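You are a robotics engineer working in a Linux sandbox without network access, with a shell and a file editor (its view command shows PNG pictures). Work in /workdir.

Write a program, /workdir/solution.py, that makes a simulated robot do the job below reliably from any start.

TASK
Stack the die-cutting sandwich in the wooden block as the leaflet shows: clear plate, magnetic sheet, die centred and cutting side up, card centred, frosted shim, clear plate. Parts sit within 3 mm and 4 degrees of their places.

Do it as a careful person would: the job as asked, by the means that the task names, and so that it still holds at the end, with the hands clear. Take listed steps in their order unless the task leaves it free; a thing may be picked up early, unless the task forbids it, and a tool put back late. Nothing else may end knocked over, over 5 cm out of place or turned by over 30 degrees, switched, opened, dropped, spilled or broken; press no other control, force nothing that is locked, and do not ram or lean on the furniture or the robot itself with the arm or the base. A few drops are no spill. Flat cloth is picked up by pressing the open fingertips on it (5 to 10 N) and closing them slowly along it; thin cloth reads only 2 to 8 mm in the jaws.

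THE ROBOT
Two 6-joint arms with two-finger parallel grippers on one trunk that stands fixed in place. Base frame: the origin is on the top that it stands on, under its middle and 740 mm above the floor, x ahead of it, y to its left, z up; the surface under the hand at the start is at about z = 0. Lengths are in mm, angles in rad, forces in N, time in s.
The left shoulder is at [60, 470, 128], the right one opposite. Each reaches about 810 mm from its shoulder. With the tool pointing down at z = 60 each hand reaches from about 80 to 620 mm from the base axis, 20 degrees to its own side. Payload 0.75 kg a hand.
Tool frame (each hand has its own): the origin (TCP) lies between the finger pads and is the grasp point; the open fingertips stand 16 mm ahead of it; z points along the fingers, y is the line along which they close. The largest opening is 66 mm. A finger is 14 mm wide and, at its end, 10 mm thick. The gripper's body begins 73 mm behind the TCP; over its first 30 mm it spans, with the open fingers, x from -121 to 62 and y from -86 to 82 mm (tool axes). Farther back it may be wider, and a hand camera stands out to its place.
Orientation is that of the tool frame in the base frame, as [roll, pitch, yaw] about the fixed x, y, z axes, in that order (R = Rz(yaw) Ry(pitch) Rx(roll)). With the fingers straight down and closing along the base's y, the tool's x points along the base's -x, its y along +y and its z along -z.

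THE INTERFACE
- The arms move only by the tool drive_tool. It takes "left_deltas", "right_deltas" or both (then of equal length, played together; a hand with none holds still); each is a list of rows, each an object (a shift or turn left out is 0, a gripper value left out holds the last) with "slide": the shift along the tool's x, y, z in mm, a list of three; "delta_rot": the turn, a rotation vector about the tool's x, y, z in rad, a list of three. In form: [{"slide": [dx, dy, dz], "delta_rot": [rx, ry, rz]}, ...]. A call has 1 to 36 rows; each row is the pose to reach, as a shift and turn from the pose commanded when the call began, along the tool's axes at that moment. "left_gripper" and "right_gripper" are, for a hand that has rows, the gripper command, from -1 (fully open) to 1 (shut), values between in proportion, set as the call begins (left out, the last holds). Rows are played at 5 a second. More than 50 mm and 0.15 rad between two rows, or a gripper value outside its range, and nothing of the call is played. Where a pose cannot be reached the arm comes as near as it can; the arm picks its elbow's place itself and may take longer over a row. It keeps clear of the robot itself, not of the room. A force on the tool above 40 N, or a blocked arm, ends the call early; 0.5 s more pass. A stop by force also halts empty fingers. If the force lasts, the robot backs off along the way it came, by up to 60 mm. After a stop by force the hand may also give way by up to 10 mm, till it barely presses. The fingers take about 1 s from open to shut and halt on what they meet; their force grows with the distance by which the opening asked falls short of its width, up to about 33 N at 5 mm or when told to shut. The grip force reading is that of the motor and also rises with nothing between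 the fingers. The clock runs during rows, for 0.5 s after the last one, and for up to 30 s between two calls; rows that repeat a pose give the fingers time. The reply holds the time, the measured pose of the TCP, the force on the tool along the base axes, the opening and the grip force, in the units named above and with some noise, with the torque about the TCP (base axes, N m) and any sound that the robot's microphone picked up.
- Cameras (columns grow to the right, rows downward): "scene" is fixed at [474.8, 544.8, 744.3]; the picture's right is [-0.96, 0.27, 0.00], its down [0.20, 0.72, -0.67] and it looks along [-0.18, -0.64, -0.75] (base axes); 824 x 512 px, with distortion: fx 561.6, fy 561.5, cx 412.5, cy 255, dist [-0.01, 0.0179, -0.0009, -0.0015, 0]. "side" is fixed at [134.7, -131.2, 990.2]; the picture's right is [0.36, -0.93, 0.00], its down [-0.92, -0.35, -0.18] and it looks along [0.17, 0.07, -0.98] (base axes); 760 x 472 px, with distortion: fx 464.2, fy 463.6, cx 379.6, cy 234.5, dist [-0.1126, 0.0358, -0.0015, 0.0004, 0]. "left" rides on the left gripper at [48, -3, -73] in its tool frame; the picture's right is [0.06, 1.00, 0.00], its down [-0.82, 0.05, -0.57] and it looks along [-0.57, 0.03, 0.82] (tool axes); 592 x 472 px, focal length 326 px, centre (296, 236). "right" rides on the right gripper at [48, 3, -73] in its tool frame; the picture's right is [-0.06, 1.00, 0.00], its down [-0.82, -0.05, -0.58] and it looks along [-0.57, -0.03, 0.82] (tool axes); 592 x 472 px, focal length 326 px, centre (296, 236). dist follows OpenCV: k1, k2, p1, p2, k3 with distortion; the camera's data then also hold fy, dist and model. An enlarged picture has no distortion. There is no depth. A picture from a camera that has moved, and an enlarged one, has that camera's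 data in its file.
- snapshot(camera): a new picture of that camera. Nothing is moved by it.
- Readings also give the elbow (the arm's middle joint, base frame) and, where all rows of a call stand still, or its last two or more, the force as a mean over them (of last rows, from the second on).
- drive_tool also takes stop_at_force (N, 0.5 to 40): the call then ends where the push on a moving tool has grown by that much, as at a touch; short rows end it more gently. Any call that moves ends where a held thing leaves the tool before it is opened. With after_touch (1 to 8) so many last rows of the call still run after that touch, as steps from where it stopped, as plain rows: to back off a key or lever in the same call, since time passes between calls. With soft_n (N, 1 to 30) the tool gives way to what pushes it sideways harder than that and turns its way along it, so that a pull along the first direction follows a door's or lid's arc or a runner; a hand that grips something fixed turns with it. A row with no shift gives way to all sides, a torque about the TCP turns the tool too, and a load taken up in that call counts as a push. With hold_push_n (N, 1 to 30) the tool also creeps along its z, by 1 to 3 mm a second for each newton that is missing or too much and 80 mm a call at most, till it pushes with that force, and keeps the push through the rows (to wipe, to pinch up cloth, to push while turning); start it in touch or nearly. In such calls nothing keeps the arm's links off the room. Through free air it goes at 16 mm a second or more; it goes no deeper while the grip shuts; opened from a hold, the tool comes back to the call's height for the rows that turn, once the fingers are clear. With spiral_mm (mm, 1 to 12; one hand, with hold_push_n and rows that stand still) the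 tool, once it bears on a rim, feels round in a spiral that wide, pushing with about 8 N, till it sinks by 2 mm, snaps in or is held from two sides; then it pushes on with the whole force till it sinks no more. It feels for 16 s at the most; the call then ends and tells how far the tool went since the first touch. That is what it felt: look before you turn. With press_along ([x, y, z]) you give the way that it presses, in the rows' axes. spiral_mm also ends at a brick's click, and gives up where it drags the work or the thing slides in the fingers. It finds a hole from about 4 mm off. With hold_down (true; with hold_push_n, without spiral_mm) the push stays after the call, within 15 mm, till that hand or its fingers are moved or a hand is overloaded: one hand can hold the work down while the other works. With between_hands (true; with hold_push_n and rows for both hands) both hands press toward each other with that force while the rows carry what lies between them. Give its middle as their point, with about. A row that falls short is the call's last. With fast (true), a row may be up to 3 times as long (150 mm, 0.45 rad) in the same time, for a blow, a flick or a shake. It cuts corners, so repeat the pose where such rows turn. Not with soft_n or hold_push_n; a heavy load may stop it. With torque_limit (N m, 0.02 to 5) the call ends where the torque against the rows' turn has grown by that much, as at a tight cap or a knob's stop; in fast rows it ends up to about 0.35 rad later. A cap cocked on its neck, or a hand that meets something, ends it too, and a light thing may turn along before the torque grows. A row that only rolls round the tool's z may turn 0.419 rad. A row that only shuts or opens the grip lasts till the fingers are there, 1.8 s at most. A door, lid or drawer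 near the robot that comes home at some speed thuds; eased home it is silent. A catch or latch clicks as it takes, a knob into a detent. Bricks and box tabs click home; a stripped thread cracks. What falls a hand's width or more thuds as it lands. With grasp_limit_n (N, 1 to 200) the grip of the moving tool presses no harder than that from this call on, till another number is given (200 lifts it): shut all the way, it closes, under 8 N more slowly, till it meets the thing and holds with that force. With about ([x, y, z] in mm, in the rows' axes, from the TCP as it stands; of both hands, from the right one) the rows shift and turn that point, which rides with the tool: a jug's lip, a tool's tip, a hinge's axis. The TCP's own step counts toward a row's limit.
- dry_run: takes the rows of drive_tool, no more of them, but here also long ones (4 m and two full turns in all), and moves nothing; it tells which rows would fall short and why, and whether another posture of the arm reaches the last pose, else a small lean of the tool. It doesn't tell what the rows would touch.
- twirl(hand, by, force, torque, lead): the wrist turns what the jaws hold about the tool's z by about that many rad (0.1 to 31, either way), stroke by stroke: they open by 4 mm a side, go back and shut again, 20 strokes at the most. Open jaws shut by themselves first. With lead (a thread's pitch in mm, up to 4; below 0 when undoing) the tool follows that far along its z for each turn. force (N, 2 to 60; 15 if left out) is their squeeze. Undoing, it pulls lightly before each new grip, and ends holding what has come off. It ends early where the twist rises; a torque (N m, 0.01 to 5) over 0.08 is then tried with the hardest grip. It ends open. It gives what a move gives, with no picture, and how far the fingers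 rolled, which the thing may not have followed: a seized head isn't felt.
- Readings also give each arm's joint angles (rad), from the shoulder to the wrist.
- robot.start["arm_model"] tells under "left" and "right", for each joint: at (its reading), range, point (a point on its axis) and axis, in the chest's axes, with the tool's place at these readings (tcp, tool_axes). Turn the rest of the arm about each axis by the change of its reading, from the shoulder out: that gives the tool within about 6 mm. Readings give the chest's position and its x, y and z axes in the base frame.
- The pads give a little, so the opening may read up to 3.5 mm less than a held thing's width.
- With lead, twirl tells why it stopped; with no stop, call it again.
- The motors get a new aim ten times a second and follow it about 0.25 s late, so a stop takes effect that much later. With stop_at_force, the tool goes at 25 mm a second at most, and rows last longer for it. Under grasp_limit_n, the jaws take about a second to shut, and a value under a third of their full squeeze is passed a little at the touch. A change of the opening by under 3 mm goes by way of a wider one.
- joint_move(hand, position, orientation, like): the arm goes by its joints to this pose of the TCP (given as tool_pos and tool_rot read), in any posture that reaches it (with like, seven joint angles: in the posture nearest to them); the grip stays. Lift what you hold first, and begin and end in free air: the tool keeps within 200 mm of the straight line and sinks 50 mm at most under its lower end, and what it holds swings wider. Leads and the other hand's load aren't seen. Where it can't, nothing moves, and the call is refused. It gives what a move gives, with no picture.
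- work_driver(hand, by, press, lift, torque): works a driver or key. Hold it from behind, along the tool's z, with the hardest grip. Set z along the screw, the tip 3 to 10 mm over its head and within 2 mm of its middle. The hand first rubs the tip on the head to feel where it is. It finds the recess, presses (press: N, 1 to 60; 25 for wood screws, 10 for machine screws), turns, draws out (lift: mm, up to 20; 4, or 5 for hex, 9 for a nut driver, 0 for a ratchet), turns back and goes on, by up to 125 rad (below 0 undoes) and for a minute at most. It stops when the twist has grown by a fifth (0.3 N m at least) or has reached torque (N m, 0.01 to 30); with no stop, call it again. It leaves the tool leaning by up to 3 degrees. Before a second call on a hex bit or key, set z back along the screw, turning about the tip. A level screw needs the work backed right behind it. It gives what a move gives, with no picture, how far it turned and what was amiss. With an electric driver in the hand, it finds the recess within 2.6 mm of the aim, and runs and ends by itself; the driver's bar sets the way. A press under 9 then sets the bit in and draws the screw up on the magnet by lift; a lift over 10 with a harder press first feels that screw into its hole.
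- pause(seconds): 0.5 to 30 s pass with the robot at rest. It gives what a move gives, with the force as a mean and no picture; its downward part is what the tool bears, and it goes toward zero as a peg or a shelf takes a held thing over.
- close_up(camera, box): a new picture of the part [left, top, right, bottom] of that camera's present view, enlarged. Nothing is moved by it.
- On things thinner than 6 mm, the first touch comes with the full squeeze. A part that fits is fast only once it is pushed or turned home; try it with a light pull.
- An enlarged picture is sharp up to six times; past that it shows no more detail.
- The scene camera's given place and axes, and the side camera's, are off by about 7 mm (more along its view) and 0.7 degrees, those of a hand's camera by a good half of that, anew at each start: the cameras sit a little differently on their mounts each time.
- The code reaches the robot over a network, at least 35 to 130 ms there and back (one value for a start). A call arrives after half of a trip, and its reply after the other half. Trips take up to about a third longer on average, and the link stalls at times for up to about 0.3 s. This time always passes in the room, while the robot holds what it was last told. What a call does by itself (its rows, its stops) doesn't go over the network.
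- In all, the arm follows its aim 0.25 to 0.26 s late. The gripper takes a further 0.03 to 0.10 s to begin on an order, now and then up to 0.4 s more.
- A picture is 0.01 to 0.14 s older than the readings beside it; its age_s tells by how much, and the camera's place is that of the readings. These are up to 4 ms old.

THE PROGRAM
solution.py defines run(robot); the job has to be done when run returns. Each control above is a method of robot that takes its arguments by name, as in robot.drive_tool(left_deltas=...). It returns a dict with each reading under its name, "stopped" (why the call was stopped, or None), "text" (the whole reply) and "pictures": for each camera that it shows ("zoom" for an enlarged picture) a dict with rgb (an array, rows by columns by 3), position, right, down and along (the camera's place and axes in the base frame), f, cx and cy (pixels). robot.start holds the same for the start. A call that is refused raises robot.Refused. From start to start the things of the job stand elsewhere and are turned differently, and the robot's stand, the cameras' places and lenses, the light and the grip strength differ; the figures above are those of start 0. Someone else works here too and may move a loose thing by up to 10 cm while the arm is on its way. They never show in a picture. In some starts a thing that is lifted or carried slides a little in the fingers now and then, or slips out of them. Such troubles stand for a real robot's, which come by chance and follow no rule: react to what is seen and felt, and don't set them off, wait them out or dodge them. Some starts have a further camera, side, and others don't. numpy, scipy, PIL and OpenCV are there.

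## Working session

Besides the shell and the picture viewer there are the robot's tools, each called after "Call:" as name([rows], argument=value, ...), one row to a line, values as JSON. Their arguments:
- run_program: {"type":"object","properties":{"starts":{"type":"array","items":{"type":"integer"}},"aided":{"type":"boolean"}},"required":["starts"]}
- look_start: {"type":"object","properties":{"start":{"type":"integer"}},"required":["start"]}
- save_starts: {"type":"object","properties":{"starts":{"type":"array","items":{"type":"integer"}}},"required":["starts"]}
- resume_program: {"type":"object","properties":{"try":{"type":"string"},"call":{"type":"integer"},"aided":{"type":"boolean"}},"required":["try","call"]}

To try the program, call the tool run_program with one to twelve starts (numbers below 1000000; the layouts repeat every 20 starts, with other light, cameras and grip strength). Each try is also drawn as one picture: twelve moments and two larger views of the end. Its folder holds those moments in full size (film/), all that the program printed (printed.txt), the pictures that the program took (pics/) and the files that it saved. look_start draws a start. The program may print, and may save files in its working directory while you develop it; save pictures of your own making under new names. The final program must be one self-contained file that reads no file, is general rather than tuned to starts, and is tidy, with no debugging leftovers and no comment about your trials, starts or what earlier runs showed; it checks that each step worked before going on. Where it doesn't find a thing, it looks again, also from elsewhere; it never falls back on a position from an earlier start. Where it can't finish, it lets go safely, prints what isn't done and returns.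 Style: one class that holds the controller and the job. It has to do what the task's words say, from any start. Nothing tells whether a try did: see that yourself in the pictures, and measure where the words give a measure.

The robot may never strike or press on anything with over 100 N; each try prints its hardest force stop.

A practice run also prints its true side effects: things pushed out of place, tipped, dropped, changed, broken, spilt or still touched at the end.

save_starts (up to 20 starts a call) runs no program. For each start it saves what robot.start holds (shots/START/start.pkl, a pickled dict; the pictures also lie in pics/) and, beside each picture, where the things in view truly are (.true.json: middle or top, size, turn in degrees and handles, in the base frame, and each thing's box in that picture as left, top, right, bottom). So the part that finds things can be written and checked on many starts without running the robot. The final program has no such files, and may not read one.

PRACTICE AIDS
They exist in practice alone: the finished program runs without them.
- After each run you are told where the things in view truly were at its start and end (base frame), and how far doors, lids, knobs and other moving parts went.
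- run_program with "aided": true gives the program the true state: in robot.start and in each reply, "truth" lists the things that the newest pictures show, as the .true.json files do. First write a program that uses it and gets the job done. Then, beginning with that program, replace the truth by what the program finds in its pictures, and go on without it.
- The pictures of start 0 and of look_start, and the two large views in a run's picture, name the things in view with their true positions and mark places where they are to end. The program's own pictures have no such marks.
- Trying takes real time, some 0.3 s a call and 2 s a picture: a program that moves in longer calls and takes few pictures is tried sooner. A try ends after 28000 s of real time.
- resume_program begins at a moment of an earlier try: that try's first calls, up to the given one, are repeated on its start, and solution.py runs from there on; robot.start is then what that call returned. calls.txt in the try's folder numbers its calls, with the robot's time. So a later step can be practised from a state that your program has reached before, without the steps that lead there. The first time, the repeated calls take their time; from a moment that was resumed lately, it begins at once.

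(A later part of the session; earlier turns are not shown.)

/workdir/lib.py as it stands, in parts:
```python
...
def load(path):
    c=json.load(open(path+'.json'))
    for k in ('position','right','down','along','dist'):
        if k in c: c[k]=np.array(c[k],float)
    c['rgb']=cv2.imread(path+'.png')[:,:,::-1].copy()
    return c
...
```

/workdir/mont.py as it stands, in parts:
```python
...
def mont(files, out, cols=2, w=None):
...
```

```bash
cd /workdir && ls && cat core.py
```

```text
an1.py
an10.py
an11.py
an2.py
an3.py
an4.py
an5.py
an6.py
an7.py
an8.py
an9.py
core.py
exp2.py
exp3.py
exp_common.py
grid.py
lib.py
mont.py
pics
runs
shots
solution.py
start0
tmp
import itertools

import cv2
import numpy as np
from scipy.spatial.transform import Rotation

HANDS = ("left", "right")
JOINTS = [0, 1, 3, 4, 5, 6]
DEAD_BAND = np.array([5.0, 10.0, 9.0, 12.0, 2.2, 4.5]) * 1e-3
DOWN = np.diag([-1.0, 1.0, -1.0])
TIP_IN_TOOL = (3.0, 0.0, 16.0)
FULL_GAP = 66.0
FINGER_OUTLINE = np.array([[10.9, 15.0, -30], [4.9, 1.9, 0], [4.9, -0.15, 0], [-4.9, -0.15, 0], [-23.1, 5.0, -50]])


def turn(w):
    return Rotation.from_rotvec(w).as_matrix()


def frame(R=np.eye(3), p=(0, 0, 0)):
    T = np.eye(4)
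    T[:3, :3], T[:3, 3] = R, p
    return T


def shift(x=0.0, y=0.0, z=0.0):
    return frame(p=(x, y, z))


def level(x, y, z, yaw):
    return frame(turn([0, 0, yaw]), (x, y, z))


def inverse(T):
    return frame(T[:3, :3].T, -T[:3, :3].T @ T[:3, 3])


def carry(T, points):
    return np.asarray(points) @ T[:3, :3].T + T[:3, 3]


def yaw_of(T):
    return np.arctan2(T[1, 0], T[0, 0])


def wrap(angle, period=2 * np.pi):
    return (angle + period / 2) % period - period / 2


def unit(v):
    return v / np.maximum(np.linalg.norm(v, axis=-1, keepdims=True), 1e-9)


def twist(A, B):
    """Shift and turn, along the common axes, that lead from pose A to pose B."""
    return np.r_[B[:3, 3] - A[:3, 3], Rotation.from_matrix(B[:3, :3] @ A[:3, :3].T).as_rotvec()]


def nudged(T, step):
    return frame(turn(step[3:]) @ T[:3, :3], T[:3, 3] + step[:3])


def camera_frame(pic):
    u, _, vt = np.linalg.svd(np.c_[pic["right"], pic["down"], pic["along"]])
    return frame(u @ vt, pic["position"])


def pixels(pic, points):
    """Picture places of points given in the camera's frame."""
    return points[..., :2] / np.maximum(points[..., 2:], 1.0) * pic["f"] + (pic["cx"], pic["cy"])


def sample(image, uv):
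    uv = (uv - 0.5).astype(np.float32)
    return cv2.remap(image, uv[..., 0], uv[..., 1], cv2.INTER_LINEAR, borderMode=cv2.BORDER_REPLICATE)


def mat_mask(rgb):
    r, g, b = cv2.split(cv2.GaussianBlur(rgb.astype(np.float32), (0, 0), 1.0) + 4)
    return (g > 1.12 * r) & (g > 1.08 * b) & (g > 25) & (g - b > 0.3 * (g - r))


def grid_marks(pic, sigma=1.3):
    """Points on the mat's printed lines: their rays, the normals of their lines' planes of sight, their contrast."""
    mat = cv2.morphologyEx(mat_mask(pic["rgb"]).astype(np.uint8), cv2.MORPH_CLOSE, np.ones((3, 3)))
    mat = cv2.erode(mat, np.ones((7, 7)), borderValue=0) > 0
    grey = np.log(pic["rgb"].astype(np.float32) @ np.float32([0.4, 0.4, 0.2]) + 10)
    x = np.arange(-6.0, 7.0)
    g0 = np.exp(-x * x / 2 / sigma ** 2)
    g0 /= g0.sum()
    g1, g2 = x * g0 / sigma ** 2, (x * x - x * x @ g0) * g0 / sigma ** 4
    gx, gy, xx, yy, xy = (cv2.sepFilter2D(grey, -1, a, b) for a, b in ((g1, g0), (g0, g1), (g2, g0), (g0, g2), (g1, g1)))
    spread = np.hypot((xx - yy) / 2, xy)
    across, along = spread - (xx + yy) / 2, -spread - (xx + yy) / 2
    weight = np.maximum(across, 0) ** 2
    angle = 0.5 * np.arctan2(*(cv2.GaussianBlur(weight * m, (0, 0), 1.5) for m in (-2 * xy, yy - xx)))
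    nx, ny = np.cos(angle), np.sin(angle)
    crest = (gx * nx + gy * ny) / np.maximum(across, 1e-6)
    on = mat & (across > 0.003) & (np.abs(along) < 0.4 * across) & (np.abs(crest) < 0.6)
    v, u = np.nonzero(on)
    nx, ny, crest = nx[on], ny[on], crest[on]
    rays = np.c_[(u + 0.5 + crest * nx - pic["cx"]) / pic["f"], (v + 0.5 + crest * ny - pic["cy"]) / pic["f"], np.ones(len(u))]
    return rays, unit(np.cross(rays, np.c_[-ny, nx, np.zeros(len(u))])), across[on]


def camera_on_grid(pic, guess):
    """The camera's pose over the mat's 10 mm grid (every fifth line bold) that is nearest to the guess, or None."""
    rays, planes, contrast = grid_marks(pic)
    if len(rays) < 400:
        return None
    trust = np.minimum(contrast / np.percentile(contrast, 80), 1.0)
    R = guess[:3, :3]
    for scale in (0.15, 0.1, 0.06, 0.04, 0.03, 0.03, 0.02, 0.02):
        normals = planes @ R.T
        axis = np.argmax(np.abs(normals[:, :2]), axis=1)
        runs = np.eye(3)[1 - axis]
        miss, J = (normals * runs).sum(1), np.cross(normals, runs)
        w = trust / (1 + (miss / scale) ** 2) ** 2
        R = turn(-np.linalg.solve(J.T @ (J * w[:, None]) + 1e-3 * np.eye(3), J.T @ (w * miss))) @ R
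    keep = (np.abs(miss) < 0.1) & (unit(rays @ R.T)[:, 2] < -0.3)
    rays, axis, trust, contrast = rays[keep], axis[keep], trust[keep], contrast[keep]
    if np.bincount(axis, minlength=2).min() < 80:
        return None
    each = np.arange(len(axis))
    d = unit(rays @ R.T)
    slope, w = -d[each, axis] / d[:, 2], trust * d[:, 2] ** 4
    heights = guess[2, 3] + np.arange(-22, 22, 0.25)
    waves = np.array([np.exp(0.2j * np.pi * np.outer(heights, slope[axis == i])) @ w[axis == i] for i in (0, 1)])
    best = np.argmax(np.abs(waves).sum(0))
    p = np.r_[-np.angle(waves[:, best]) * 5 / np.pi, heights[best]]
    for scale in (4, 3, 2, 1.5, 1, 1, 0.7, 0.7):
        d = rays @ R.T
        reach = -p[2] / d[:, 2]
        place = p[axis] + d[each, axis] * reach
        pull = np.eye(3)[axis] - np.outer(d[each, axis] / d[:, 2], (0, 0, 1))
        mm_per_px = np.linalg.norm((pull @ R)[:, :2], axis=1) * reach / pic["f"]
        miss = wrap(place, 10) / mm_per_px
        J = np.c_[pull, np.cross(d * reach[:, None], pull)] / mm_per_px[:, None]
        w = trust / (1 + (miss / scale) ** 2) ** 2
        step = -np.linalg.solve(J.T @ (J * w[:, None]) + np.diag([1e-3] * 3 + [10.0] * 3), J.T @ (w * miss))
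        p, R = p + step[:3], turn(step[3:]) @ R
    fits = np.abs(miss) < 0.8
    if fits.mean() < 0.6:
        return None
    line, ink = np.round(place / 10).astype(int), np.log(contrast * mm_per_px)
    for i in (0, 1):
        own = fits & (axis == i)
        ids, counts = np.unique(line[own], return_counts=True)
        ids, counts = ids[counts >= 8], counts[counts >= 8]
        if len(ids) < 4:
            return None
        bold = np.array([np.median(ink[own & (line == k)]) for k in ids])
        bold -= [np.median(bold[np.abs(ids - k) <= 3]) for k in ids]
        votes = np.bincount(ids % 5, bold * np.sqrt(5 * counts / counts.sum()), minlength=5)
        clear = votes.max() - np.sort(votes)[-2] > 0.5
        p[i] = guess[i, 3] + wrap(p[i] - 10 * np.argmax(votes) - guess[i, 3], 50 if clear else 10)
    return frame(R, p)


def grid_yaw(pic, guess):
    """The turn, within 45 degrees, of the mat's lines about the vertical of the guess's frame, or None."""
    _, planes, contrast = grid_marks(pic)
    if len(planes) < 400:
        return None
    n = planes @ guess[:3, :3].T
    return np.angle(np.minimum(contrast, np.percentile(contrast, 80)) @ (n[:, 0] + 1j * n[:, 1]) ** 4) / 4


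def finger_edges(gap):
    """Points on both fingers' outlines in the tip frame, with the outline's direction there."""
    points, runs = [], []
    for side in (-1, 1):
        corners = (FINGER_OUTLINE + (0, gap / 2, 0)) * (1, side, 1)
        for i, count in ((0, 16), (2, 8), (3, 16)):
            points.append(corners[i] + np.outer(np.linspace(0.12, 0.88, count), corners[i + 1] - corners[i]))
            runs.append(np.tile(-side * unit(corners[i + 1] - corners[i]), (count, 1)))
    return np.vstack(points), np.vstack(runs)


def camera_on_hand(pic, nominal, gap):
    """The camera's pose in the tip frame, from where it sees the fingers, or None."""
    points, runs = finger_edges(gap)
    green = pic["rgb"][..., 1].astype(np.float32)

    def outline(step):
        T = inverse(nudged(nominal, step))
        uv = pixels(pic, carry(T, points))
        t = unit(pixels(pic, carry(T, points + 0.1 * runs)) - uv)
        return uv, np.c_[t[:, 1], -t[:, 0]]

    def slopes(step):
        return np.array([outline(step + 1e-4 * e)[0] - outline(step)[0] for e in np.eye(6)]) / 1e-4

    step = np.zeros(6)
    uv, normal = outline(step)
    tries = np.mgrid[-11:12, -11:12, -11:12].reshape(3, -1).T * 1.2
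    moved = uv + np.einsum("ki,inj->knj", tries, slopes(step)[:3])
    soft = cv2.GaussianBlur(np.log(green + 10), (0, 0), 2)
    score = np.clip(sample(soft, moved + 4 * normal) - sample(soft, moved - 4 * normal), -0.5, 0.6).mean(1)
    step[:3] = tries[np.argmax(score - 2e-4 * (tries ** 2).sum(1))]
    sharp = cv2.GaussianBlur(green, (0, 0), 0.7)
    prior = np.diag(np.array([4, 4, 4, 0.005, 0.005, 0.005]) ** -2.0)
    for span in (12, 6, 3, 2, 2):
        uv, normal = outline(step)
        offsets = np.arange(-span - 1, span + 1.01, 0.125)
        profile = sample(sharp, uv[:, None] + normal[:, None] * offsets[:, None])
        rise = profile[:, 16:] - profile[:, :-16]
        miss = offsets[8:-8][rise.argmax(1)]
        J = (slopes(step) * normal).sum(2).T
        change = np.zeros(6)
        for _ in range(4):
            w = (rise.max(1) > 8) / (1 + ((miss - J @ change) / (0.4 * span)) ** 2) / 0.16
            change = np.linalg.solve(J.T @ (J * w[:, None]) + prior, J.T @ (w * miss) - prior @ step)
        step += change
    fits = (rise.max(1) > 8) & (np.abs(miss) < 0.8)
    return nudged(nominal, step) if fits.mean() > 0.8 else None


class Arms:
    def __init__(self, robot):
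        self.robot = robot
        self.state = robot.start
        self.model = robot.start["arm_model"]
        self.chest = np.array(robot.start["chest position"], float)
        self.aim = {h: self.read(h) for h in HANDS}
        self.sag = {h: np.zeros(6) for h in HANDS}
        self.error = {h: np.zeros(6) for h in HANDS}
        self.mount = {}
        self.base = shift(z=-9.0)

    def read(self, hand):
        R = Rotation.from_euler("xyz", self.state[hand + "_tool_rot"]).as_matrix()
        return frame(R, self.state[hand + "_tool_pos"]) @ shift(*TIP_IN_TOOL)

    def tip(self, hand):
        return nudged(self.base @ self.read(hand), self.error[hand])

    def gap(self, hand):
        return self.state[hand + "_finger_gap"]

    def jacobian(self, hand):
        model, angles = self.model[hand], self.state[hand + "_joint angles"]
        T, tip, columns = frame(p=self.chest), self.read(hand)[:3, 3], []
        for i in JOINTS:
            axis, point = unit(np.array(model["axis"][i])), np.array(model["point"][i])
            now = T[:3, :3] @ axis
            columns.append(np.r_[np.cross(now, tip - carry(T, point)), now])
            R = turn(axis * (angles[i] - model["at"][i]))
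            T = T @ frame(R, point - R @ point)
        return np.array(columns).T

    def drive(self, hand, aims, **options):
        """Play poses of the tip frame (base frame) as rows; tell whether all were played."""
        tool = shift(*TIP_IN_TOOL)
        steps = [tool @ inverse(self.aim[hand]) @ aim @ inverse(tool) for aim in aims]
        rows = [{"slide": T[:3, 3].tolist(), "delta_rot": Rotation.from_matrix(T[:3, :3]).as_rotvec().tolist()} for T in steps]
        self.state = self.robot.drive_tool(**{hand + "_deltas": rows}, **options)
        self.aim[hand] = self.read(hand) if self.state["stopped"] else aims[-1]
        return not self.state["stopped"]

    def to_base(self, hand, goal):
        return inverse(self.base) @ nudged(goal, -self.error[hand])

    def travel(self, hand, goal, stride=30.0, **options):
        start, way = self.aim[hand], twist(self.aim[hand], self.to_base(hand, goal))
        count = int(min(34, 2 + 1.5 * max(np.linalg.norm(way[:3]) / stride, np.linalg.norm(way[3:]) / 0.13)))
        eased = [t * t * (3 - 2 * t) for t in np.arange(1, count + 1) / count]
        return self.drive(hand, [nudged(start, way * t) for t in eased], **options)

    def step(self, hand, goal, stride=3.0):
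        """One move that allows for each joint's friction."""
        start, J = self.read(hand), self.jacobian(hand)
        way = twist(start, self.to_base(hand, goal))
        weights = np.array([1, 1, 1, 30, 30, 70.0])
        plans = []
        for free in itertools.product((True, False), repeat=6):
            change = np.zeros(6)
            if any(free):
                change[list(free)] = np.linalg.lstsq(J[:, list(free)] * weights[:, None], way * weights, rcond=None)[0]
            cost = np.sum(((J @ change - way) * weights) ** 2) + np.dot(free, [0.02, 0.08, 0.08, 0.1, 0.01, 0.005])
            plans.append((cost, change))
        change = min(plans, key=lambda plan: plan[0])[1]
        way, sense = J @ change, np.sign(change)
        lead = J @ (self.sag[hand] + 0.9 * DEAD_BAND * sense)
        count = int(min(33, 1 + max(np.linalg.norm(way[:3]) / stride, np.linalg.norm(way[3:]) / 0.03)))
        aims = [nudged(start, way * k / count + lead) for k in range(1, count + 1)]
        first = nudged(self.aim[hand], twist(self.aim[hand], nudged(start, lead)) * 0.8)
        done = self.drive(hand, [first] + aims + aims[-1:])
        if done:
            lag = np.linalg.solve(self.jacobian(hand), twist(self.read(hand), self.aim[hand]))
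            news = np.abs(sense) * (lag - 0.9 * DEAD_BAND * sense - self.sag[hand])
            self.sag[hand] = self.sag[hand] + 0.7 * np.clip(news, -0.008, 0.008)
        return done

    def settle(self, hand, goal, within=0.5, tries=6):
        for k in range(tries + 1):
            off = twist(self.tip(hand), goal)
            self.note('settle', k, off[:3], np.degrees(off[3:]), self.sag[hand] * 1000)
            if np.max(np.abs(off) / (within * np.array([1, 1, 1, 0.03, 0.03, 0.012]))) < 1:
                return True
            if k == tries or not self.step(hand, goal):
                return False

    def set_jaws(self, hand, gap, rows=5, **options):
        command = float(np.clip(1 - 2 * gap / FULL_GAP, -1, 1))
        return self.drive(hand, [self.aim[hand]] * rows, **{hand + "_gripper": command}, **options)

    def picture(self, camera):
        return self.robot.snapshot(camera=camera)["pictures"][camera]

    def look(self, hand):
        pic = self.picture(hand)
        guess = self.tip(hand) @ self.mount[hand]
        camera = camera_on_grid(pic, guess)
        if camera is not None:
            self.error[hand] = twist(self.base @ self.read(hand), camera @ inverse(self.mount[hand]))
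        pic.update(pose=guess if camera is None else camera, sure=camera is not None, gap=self.gap(hand), hand=hand, mount=self.mount[hand])
        return pic
```

```bash
cd /workdir && cat exp2.py && cat exp3.py && cat lib.py && cat mont.py && ls runs runs/006_start10 runs/007*
```

```text
import pickle
np.set_printoptions(precision=2,suppress=True,linewidth=200)
LOG=[]
class X(Arms):
    def note(self,*a): print('%.0f'%self.state['time_s'],*a)
    def see(self,h,tag):
        p=self.look(h); p['tag']=tag; p['tip']=self.tip(h); LOG.append(p); self.note('look',tag,p['sure'],self.error[h][:3],np.degrees(self.error[h][3:]),'tip',p['tip'][:3,3],'gap',self.gap(h),self.state[h+'_gripper_force']); return p
    def zoom(self,P,tag,w=70):
        c=self.robot.start['pictures']['scene']; u,v=pixels(c,carry(inverse(camera_frame(c))@inverse(self.base),P))
        p=self.robot.close_up(camera='scene',box=[int(u-w),int(v-w*.62),int(u+w),int(v+w*.62)])['pictures']['zoom']; p['tag']=tag; LOG.append(p)
    def truth(self,name):
        r=self.robot.snapshot(camera='scene')
        for t in r['truth']:
            if name in t['name']: print('   truth',t['name'],t['centre'],t['yaw'],t['tilt'],t['foot_top_z'])
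def run(robot):
    x=X(robot); st=robot.start
    x.base=shift(-20,-20,-9)
    for h in HANDS:
        pic=st['pictures'][h]; nom=inverse(x.read(h))@camera_frame(pic)
        x.mount[h]=camera_on_hand(pic,nom,x.gap(h)); print(h,twist(nom,x.mount[h]))
    for h,s in (('right',-1),('left',1)):
        p=[250,400*s,220]
        r=robot.joint_move(hand=h,position=p,orientation=[np.pi,0,np.pi],like=st[h+'_joint angles']); x.state=r
        x.aim[h]=frame(DOWN,p)@shift(*TIP_IN_TOOL); print(r['text'][:300])
    def job(h,name,P,yaw,width,depth,seat,force):
        G=lambda x_,y_,z_:level(x_-20,y_-20,z_,yaw)@frame(DOWN)
        x.set_jaws(h,min(66,width+12))
        x.travel(h,G(P[0],P[1],80)); x.travel(h,G(P[0],P[1],25)); x.see(h,name+' hover')
        x.settle(h,G(P[0],P[1],18)); x.step(h,G(P[0],P[1],8-depth)); x.see(h,name+' down'); x.settle(h,G(P[0],P[1],8-depth),0.4)
        x.set_jaws(h,0,rows=8,grasp_limit_n=force); x.see(h,name+' shut'); x.zoom(G(P[0],P[1],10)[:3,3],name+' shut')
        x.travel(h,G(P[0],P[1],70),stride=15); x.see(h,name+' lifted')
        x.travel(h,G(225,70,70)); x.see(h,name+' over')
        x.settle(h,G(225,70,48)); x.see(h,name+' over2'); x.settle(h,G(225,70,46),0.4)
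        x.step(h,G(225,70,36)); x.settle(h,G(225,70,max(seat-depth+0.3,seat if seat>26 else 0)+0.3),0.5,3); x.see(h,name+' seated'); x.zoom(G(225,70,30)[:3,3],name+' seated')
        x.set_jaws(h,min(66,width+8),rows=6); x.travel(h,G(225,70,70),stride=15); x.see(h,name+' left'); x.truth(name)
    try:
        job('right','plate',(195,-140),np.pi/2,56,3,26,8)
        job('right','magnet',(325,-140),np.pi/2,56,2.5,29,8)
        x.travel('right',level(230,-420,200,0)@frame(DOWN))
        job('left','die',(345,130),-np.pi/2,42,2,30,8)
        job('left','card',(345,25),-np.pi/2,52,2.5,30,4)
        job('left','shim',(325,280),-np.pi/2,56,2.5,31,6)
        job('left','plate',(195,280),-np.pi/2,56,2,33,8)
    finally:
        pickle.dump(LOG,open('log.pkl','wb'))

import pickle
np.set_printoptions(precision=1,suppress=True,linewidth=200)
LOG=[]
class X(Arms):
    def note(self,*a): pass
def run(robot):
    x=X(robot); st=robot.start; x.base=np.eye(4)
    for h,s in (('left',1),('right',-1)):
        p=[250,400*s,220]
        x.state=robot.joint_move(hand=h,position=p,orientation=[np.pi,0,np.pi],like=st[h+'_joint angles'])
        x.aim[h]=frame(DOWN,p)@shift(*TIP_IN_TOOL)
    print(x.state['text'])
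    print(robot.dry_run(right_deltas=[dict(slide=[0,0,0])])['text'])
    print(robot.dry_run(right_deltas=[dict(slide=[0,100*k,100]) for k in range(1,8)]))
    h='right'
    for P in ((225,70,90),(300,-160,90)):
        G=level(*P,np.pi/2)@frame(DOWN)
        x.travel(h,G); x.state=robot.pause(seconds=1); J=x.jacobian(h)
        def rec(tag,j,c):
            q=np.linalg.solve(J,twist(G,x.read(h)))*1000
            LOG.append((P,tag,j,c,q,x.state['time_s'],x.state[h+'_force']))
        for j,amp,stp in ((1,40,5),(2,30,5),(0,15,3),(3,40,8),(4,12,3)):
            seq=list(range(0,amp+1,stp))+list(range(amp-stp,-amp-1,-stp))+list(range(-amp+stp,1,stp))
            for c in seq:
                x.drive(h,[nudged(G,J[:,j]*c/1000)]); rec('step',j,c)
                if abs(c)==amp:
                    x.state=robot.pause(seconds=2); rec('pause',j,c)
    pickle.dump(LOG,open('log.pkl','wb'))
import json, cv2, numpy as np, pickle
from scipy.spatial.transform import Rotation as Rot
def load(path):
    c=json.load(open(path+'.json'))
    for k in ('position','right','down','along','dist'):
        if k in c: c[k]=np.array(c[k],float)
    c['rgb']=cv2.imread(path+'.png')[:,:,::-1].copy()
    return c
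def proj(c,P):
    P=np.asarray(P,float)-c['position']
    z=P@c['along']; x=P@c['right']/z; y=P@c['down']/z
    if 'dist' in c:
        k1,k2,p1,p2,k3=c['dist']; r2=x*x+y*y; s=1+r2*(k1+r2*(k2+r2*k3))
        x,y=x*s+2*p1*x*y+p2*(r2+2*x*x), y*s+p1*(r2+2*y*y)+2*p2*x*y
    return np.stack([x*c['f']+c['cx'],y*c.get('fy',c['f'])+c['cy']],-1)
def rect(c,x0,x1,y0,y1,z,s=2):
    X,Y=np.meshgrid(np.arange(x1,x0,-1/s),np.arange(y1,y0,-1/s),indexing='ij')
    uv=proj(c,np.stack([X,Y,np.full_like(X,z)],-1)).astype(np.float32)
    return cv2.remap(c['rgb'],uv[...,0],uv[...,1],cv2.INTER_LINEAR)
def save(p,rgb): cv2.imwrite(p,np.ascontiguousarray(rgb[:,:,::-1]))
import sys, cv2, numpy as np
def mont(files, out, cols=2, w=None):
    ims=[cv2.imread(f) if isinstance(f,str) else f for f in files]
    if w: ims=[cv2.resize(i,(w,int(i.shape[0]*w/i.shape[1])),interpolation=cv2.INTER_AREA) for i in ims]
    H=max(i.shape[0] for i in ims); W=max(i.shape[1] for i in ims)
    rows=(len(ims)+cols-1)//cols
    M=np.zeros((rows*H,cols*W,3),np.uint8)
    for k,i in enumerate(ims):
        i=i.copy()
        if isinstance(files[k],str): cv2.putText(i,files[k].split('/')[-1][:-4],(4,14),0,0.5,(0,255,255),1)
        M[k//cols*H:k//cols*H+i.shape[0],k%cols*W:k%cols*W+i.shape[1]]=i
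    cv2.imwrite(out,M)
if __name__=='__main__':
    mont(sys.argv[4:],sys.argv[1],int(sys.argv[2]),int(sys.argv[3]) or None)
runs:
002_start10
003_start10
004_start10
005_start18
006_start10
007_start10
007_start18

runs/006_start10:
calls.txt
film
film.png
log.pkl
pics
printed.txt
solution.py

runs/007_start10:
calls.txt
film
film.png
log.pkl
pics
printed.txt
solution.py

runs/007_start18:
calls.txt
film
film.png
log.pkl
pics
printed.txt
solution.py
```

```bash
cd /workdir && cat > an12.py <<'E'
import pickle, numpy as np, cv2
from mont import mont
L=pickle.load(open('runs/006_start10/log.pkl','rb'))
print([(i,p['tag'],p['rgb'].shape) for i,p in enumerate(L)])
def im(p):
    i=p['rgb'][:,:,::-1].copy(); cv2.putText(i,p['tag'],(4,14),0,0.5,(0,255,255),1); return i
for k in range(6):
    mont([cv2.resize(im(p),(592,472)) for p in L[k*10:k*10+10]],f'tmp/j{k}.png',4,480)
E
python an12.py
```

```text
[(0, 'plate hover', (472, 592, 3)), (1, 'plate down', (472, 592, 3)), (2, 'plate shut', (472, 592, 3)), (3, 'plate shut', (511, 824, 3)), (4, 'plate lifted', (472, 592, 3)), (5, 'plate over', (472, 592, 3)), (6, 'plate over2', (472, 592, 3)), (7, 'plate seated', (472, 592, 3)), (8, 'plate seated', (511, 824, 3)), (9, 'plate left', (472, 592, 3)), (10, 'magnet hover', (472, 592, 3)), (11, 'magnet down', (472, 592, 3)), (12, 'magnet shut', (472, 592, 3)), (13, 'magnet shut', (511, 824, 3)), (14, 'magnet lifted', (472, 592, 3)), (15, 'magnet over', (472, 592, 3)), (16, 'magnet over2', (472, 592, 3)), (17, 'magnet seated', (472, 592, 3)), (18, 'magnet seated', (511, 824, 3)), (19, 'magnet left', (472, 592, 3)), (20, 'die hover', (472, 592, 3)), (21, 'die down', (472, 592, 3)), (22, 'die shut', (472, 592, 3)), (23, 'die shut', (511, 824, 3)), (24, 'die lifted', (472, 592, 3)), (25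, 'die over', (472, 592, 3)), (26, 'die over2', (472, 592, 3)), (27, 'die seated', (472, 592, 3)), (28, 'die seated', (511, 824, 3)), (29, 'die left', (472, 592, 3)), (30, 'card hover', (472, 592, 3)), (31, 'card down', (472, 592, 3)), (32, 'card shut', (472, 592, 3)), (33, 'card shut', (511, 824, 3)), (34, 'card lifted', (472, 592, 3)), (35, 'card over', (472, 592, 3)), (36, 'card over2', (472, 592, 3)), (37, 'card seated', (472, 592, 3)), (38, 'card seated', (511, 824, 3)), (39, 'card left', (472, 592, 3)), (40, 'shim hover', (472, 592, 3)), (41, 'shim down', (472, 592, 3)), (42, 'shim shut', (472, 592, 3)), (43, 'shim shut', (511, 824, 3)), (44, 'shim lifted', (472, 592, 3)), (45, 'shim over', (472, 592, 3)), (46, 'shim over2', (472, 592, 3)), (47, 'shim seated', (472, 592, 3)), (48, 'shim seated', (511, 824, 3)), (49, 'shim left', (472, 592, 3)), (50, 'plate hover', (472, 592, 3)), (51, 'plate down', (472, 592, 3)), (52, 'plate shut', (472, 592, 3)), (53, 'plate shut', (511, 824, 3)), (54, 'plate lifted', (472, 592, 3)), (55, 'plate over', (472, 592, 3)), (56, 'plate over2', (472, 592, 3)), (57, 'plate seated', (472, 592, 3)), (58, 'plate seated', (511, 824, 3)), (59, 'plate left', (472, 592, 3))]
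```

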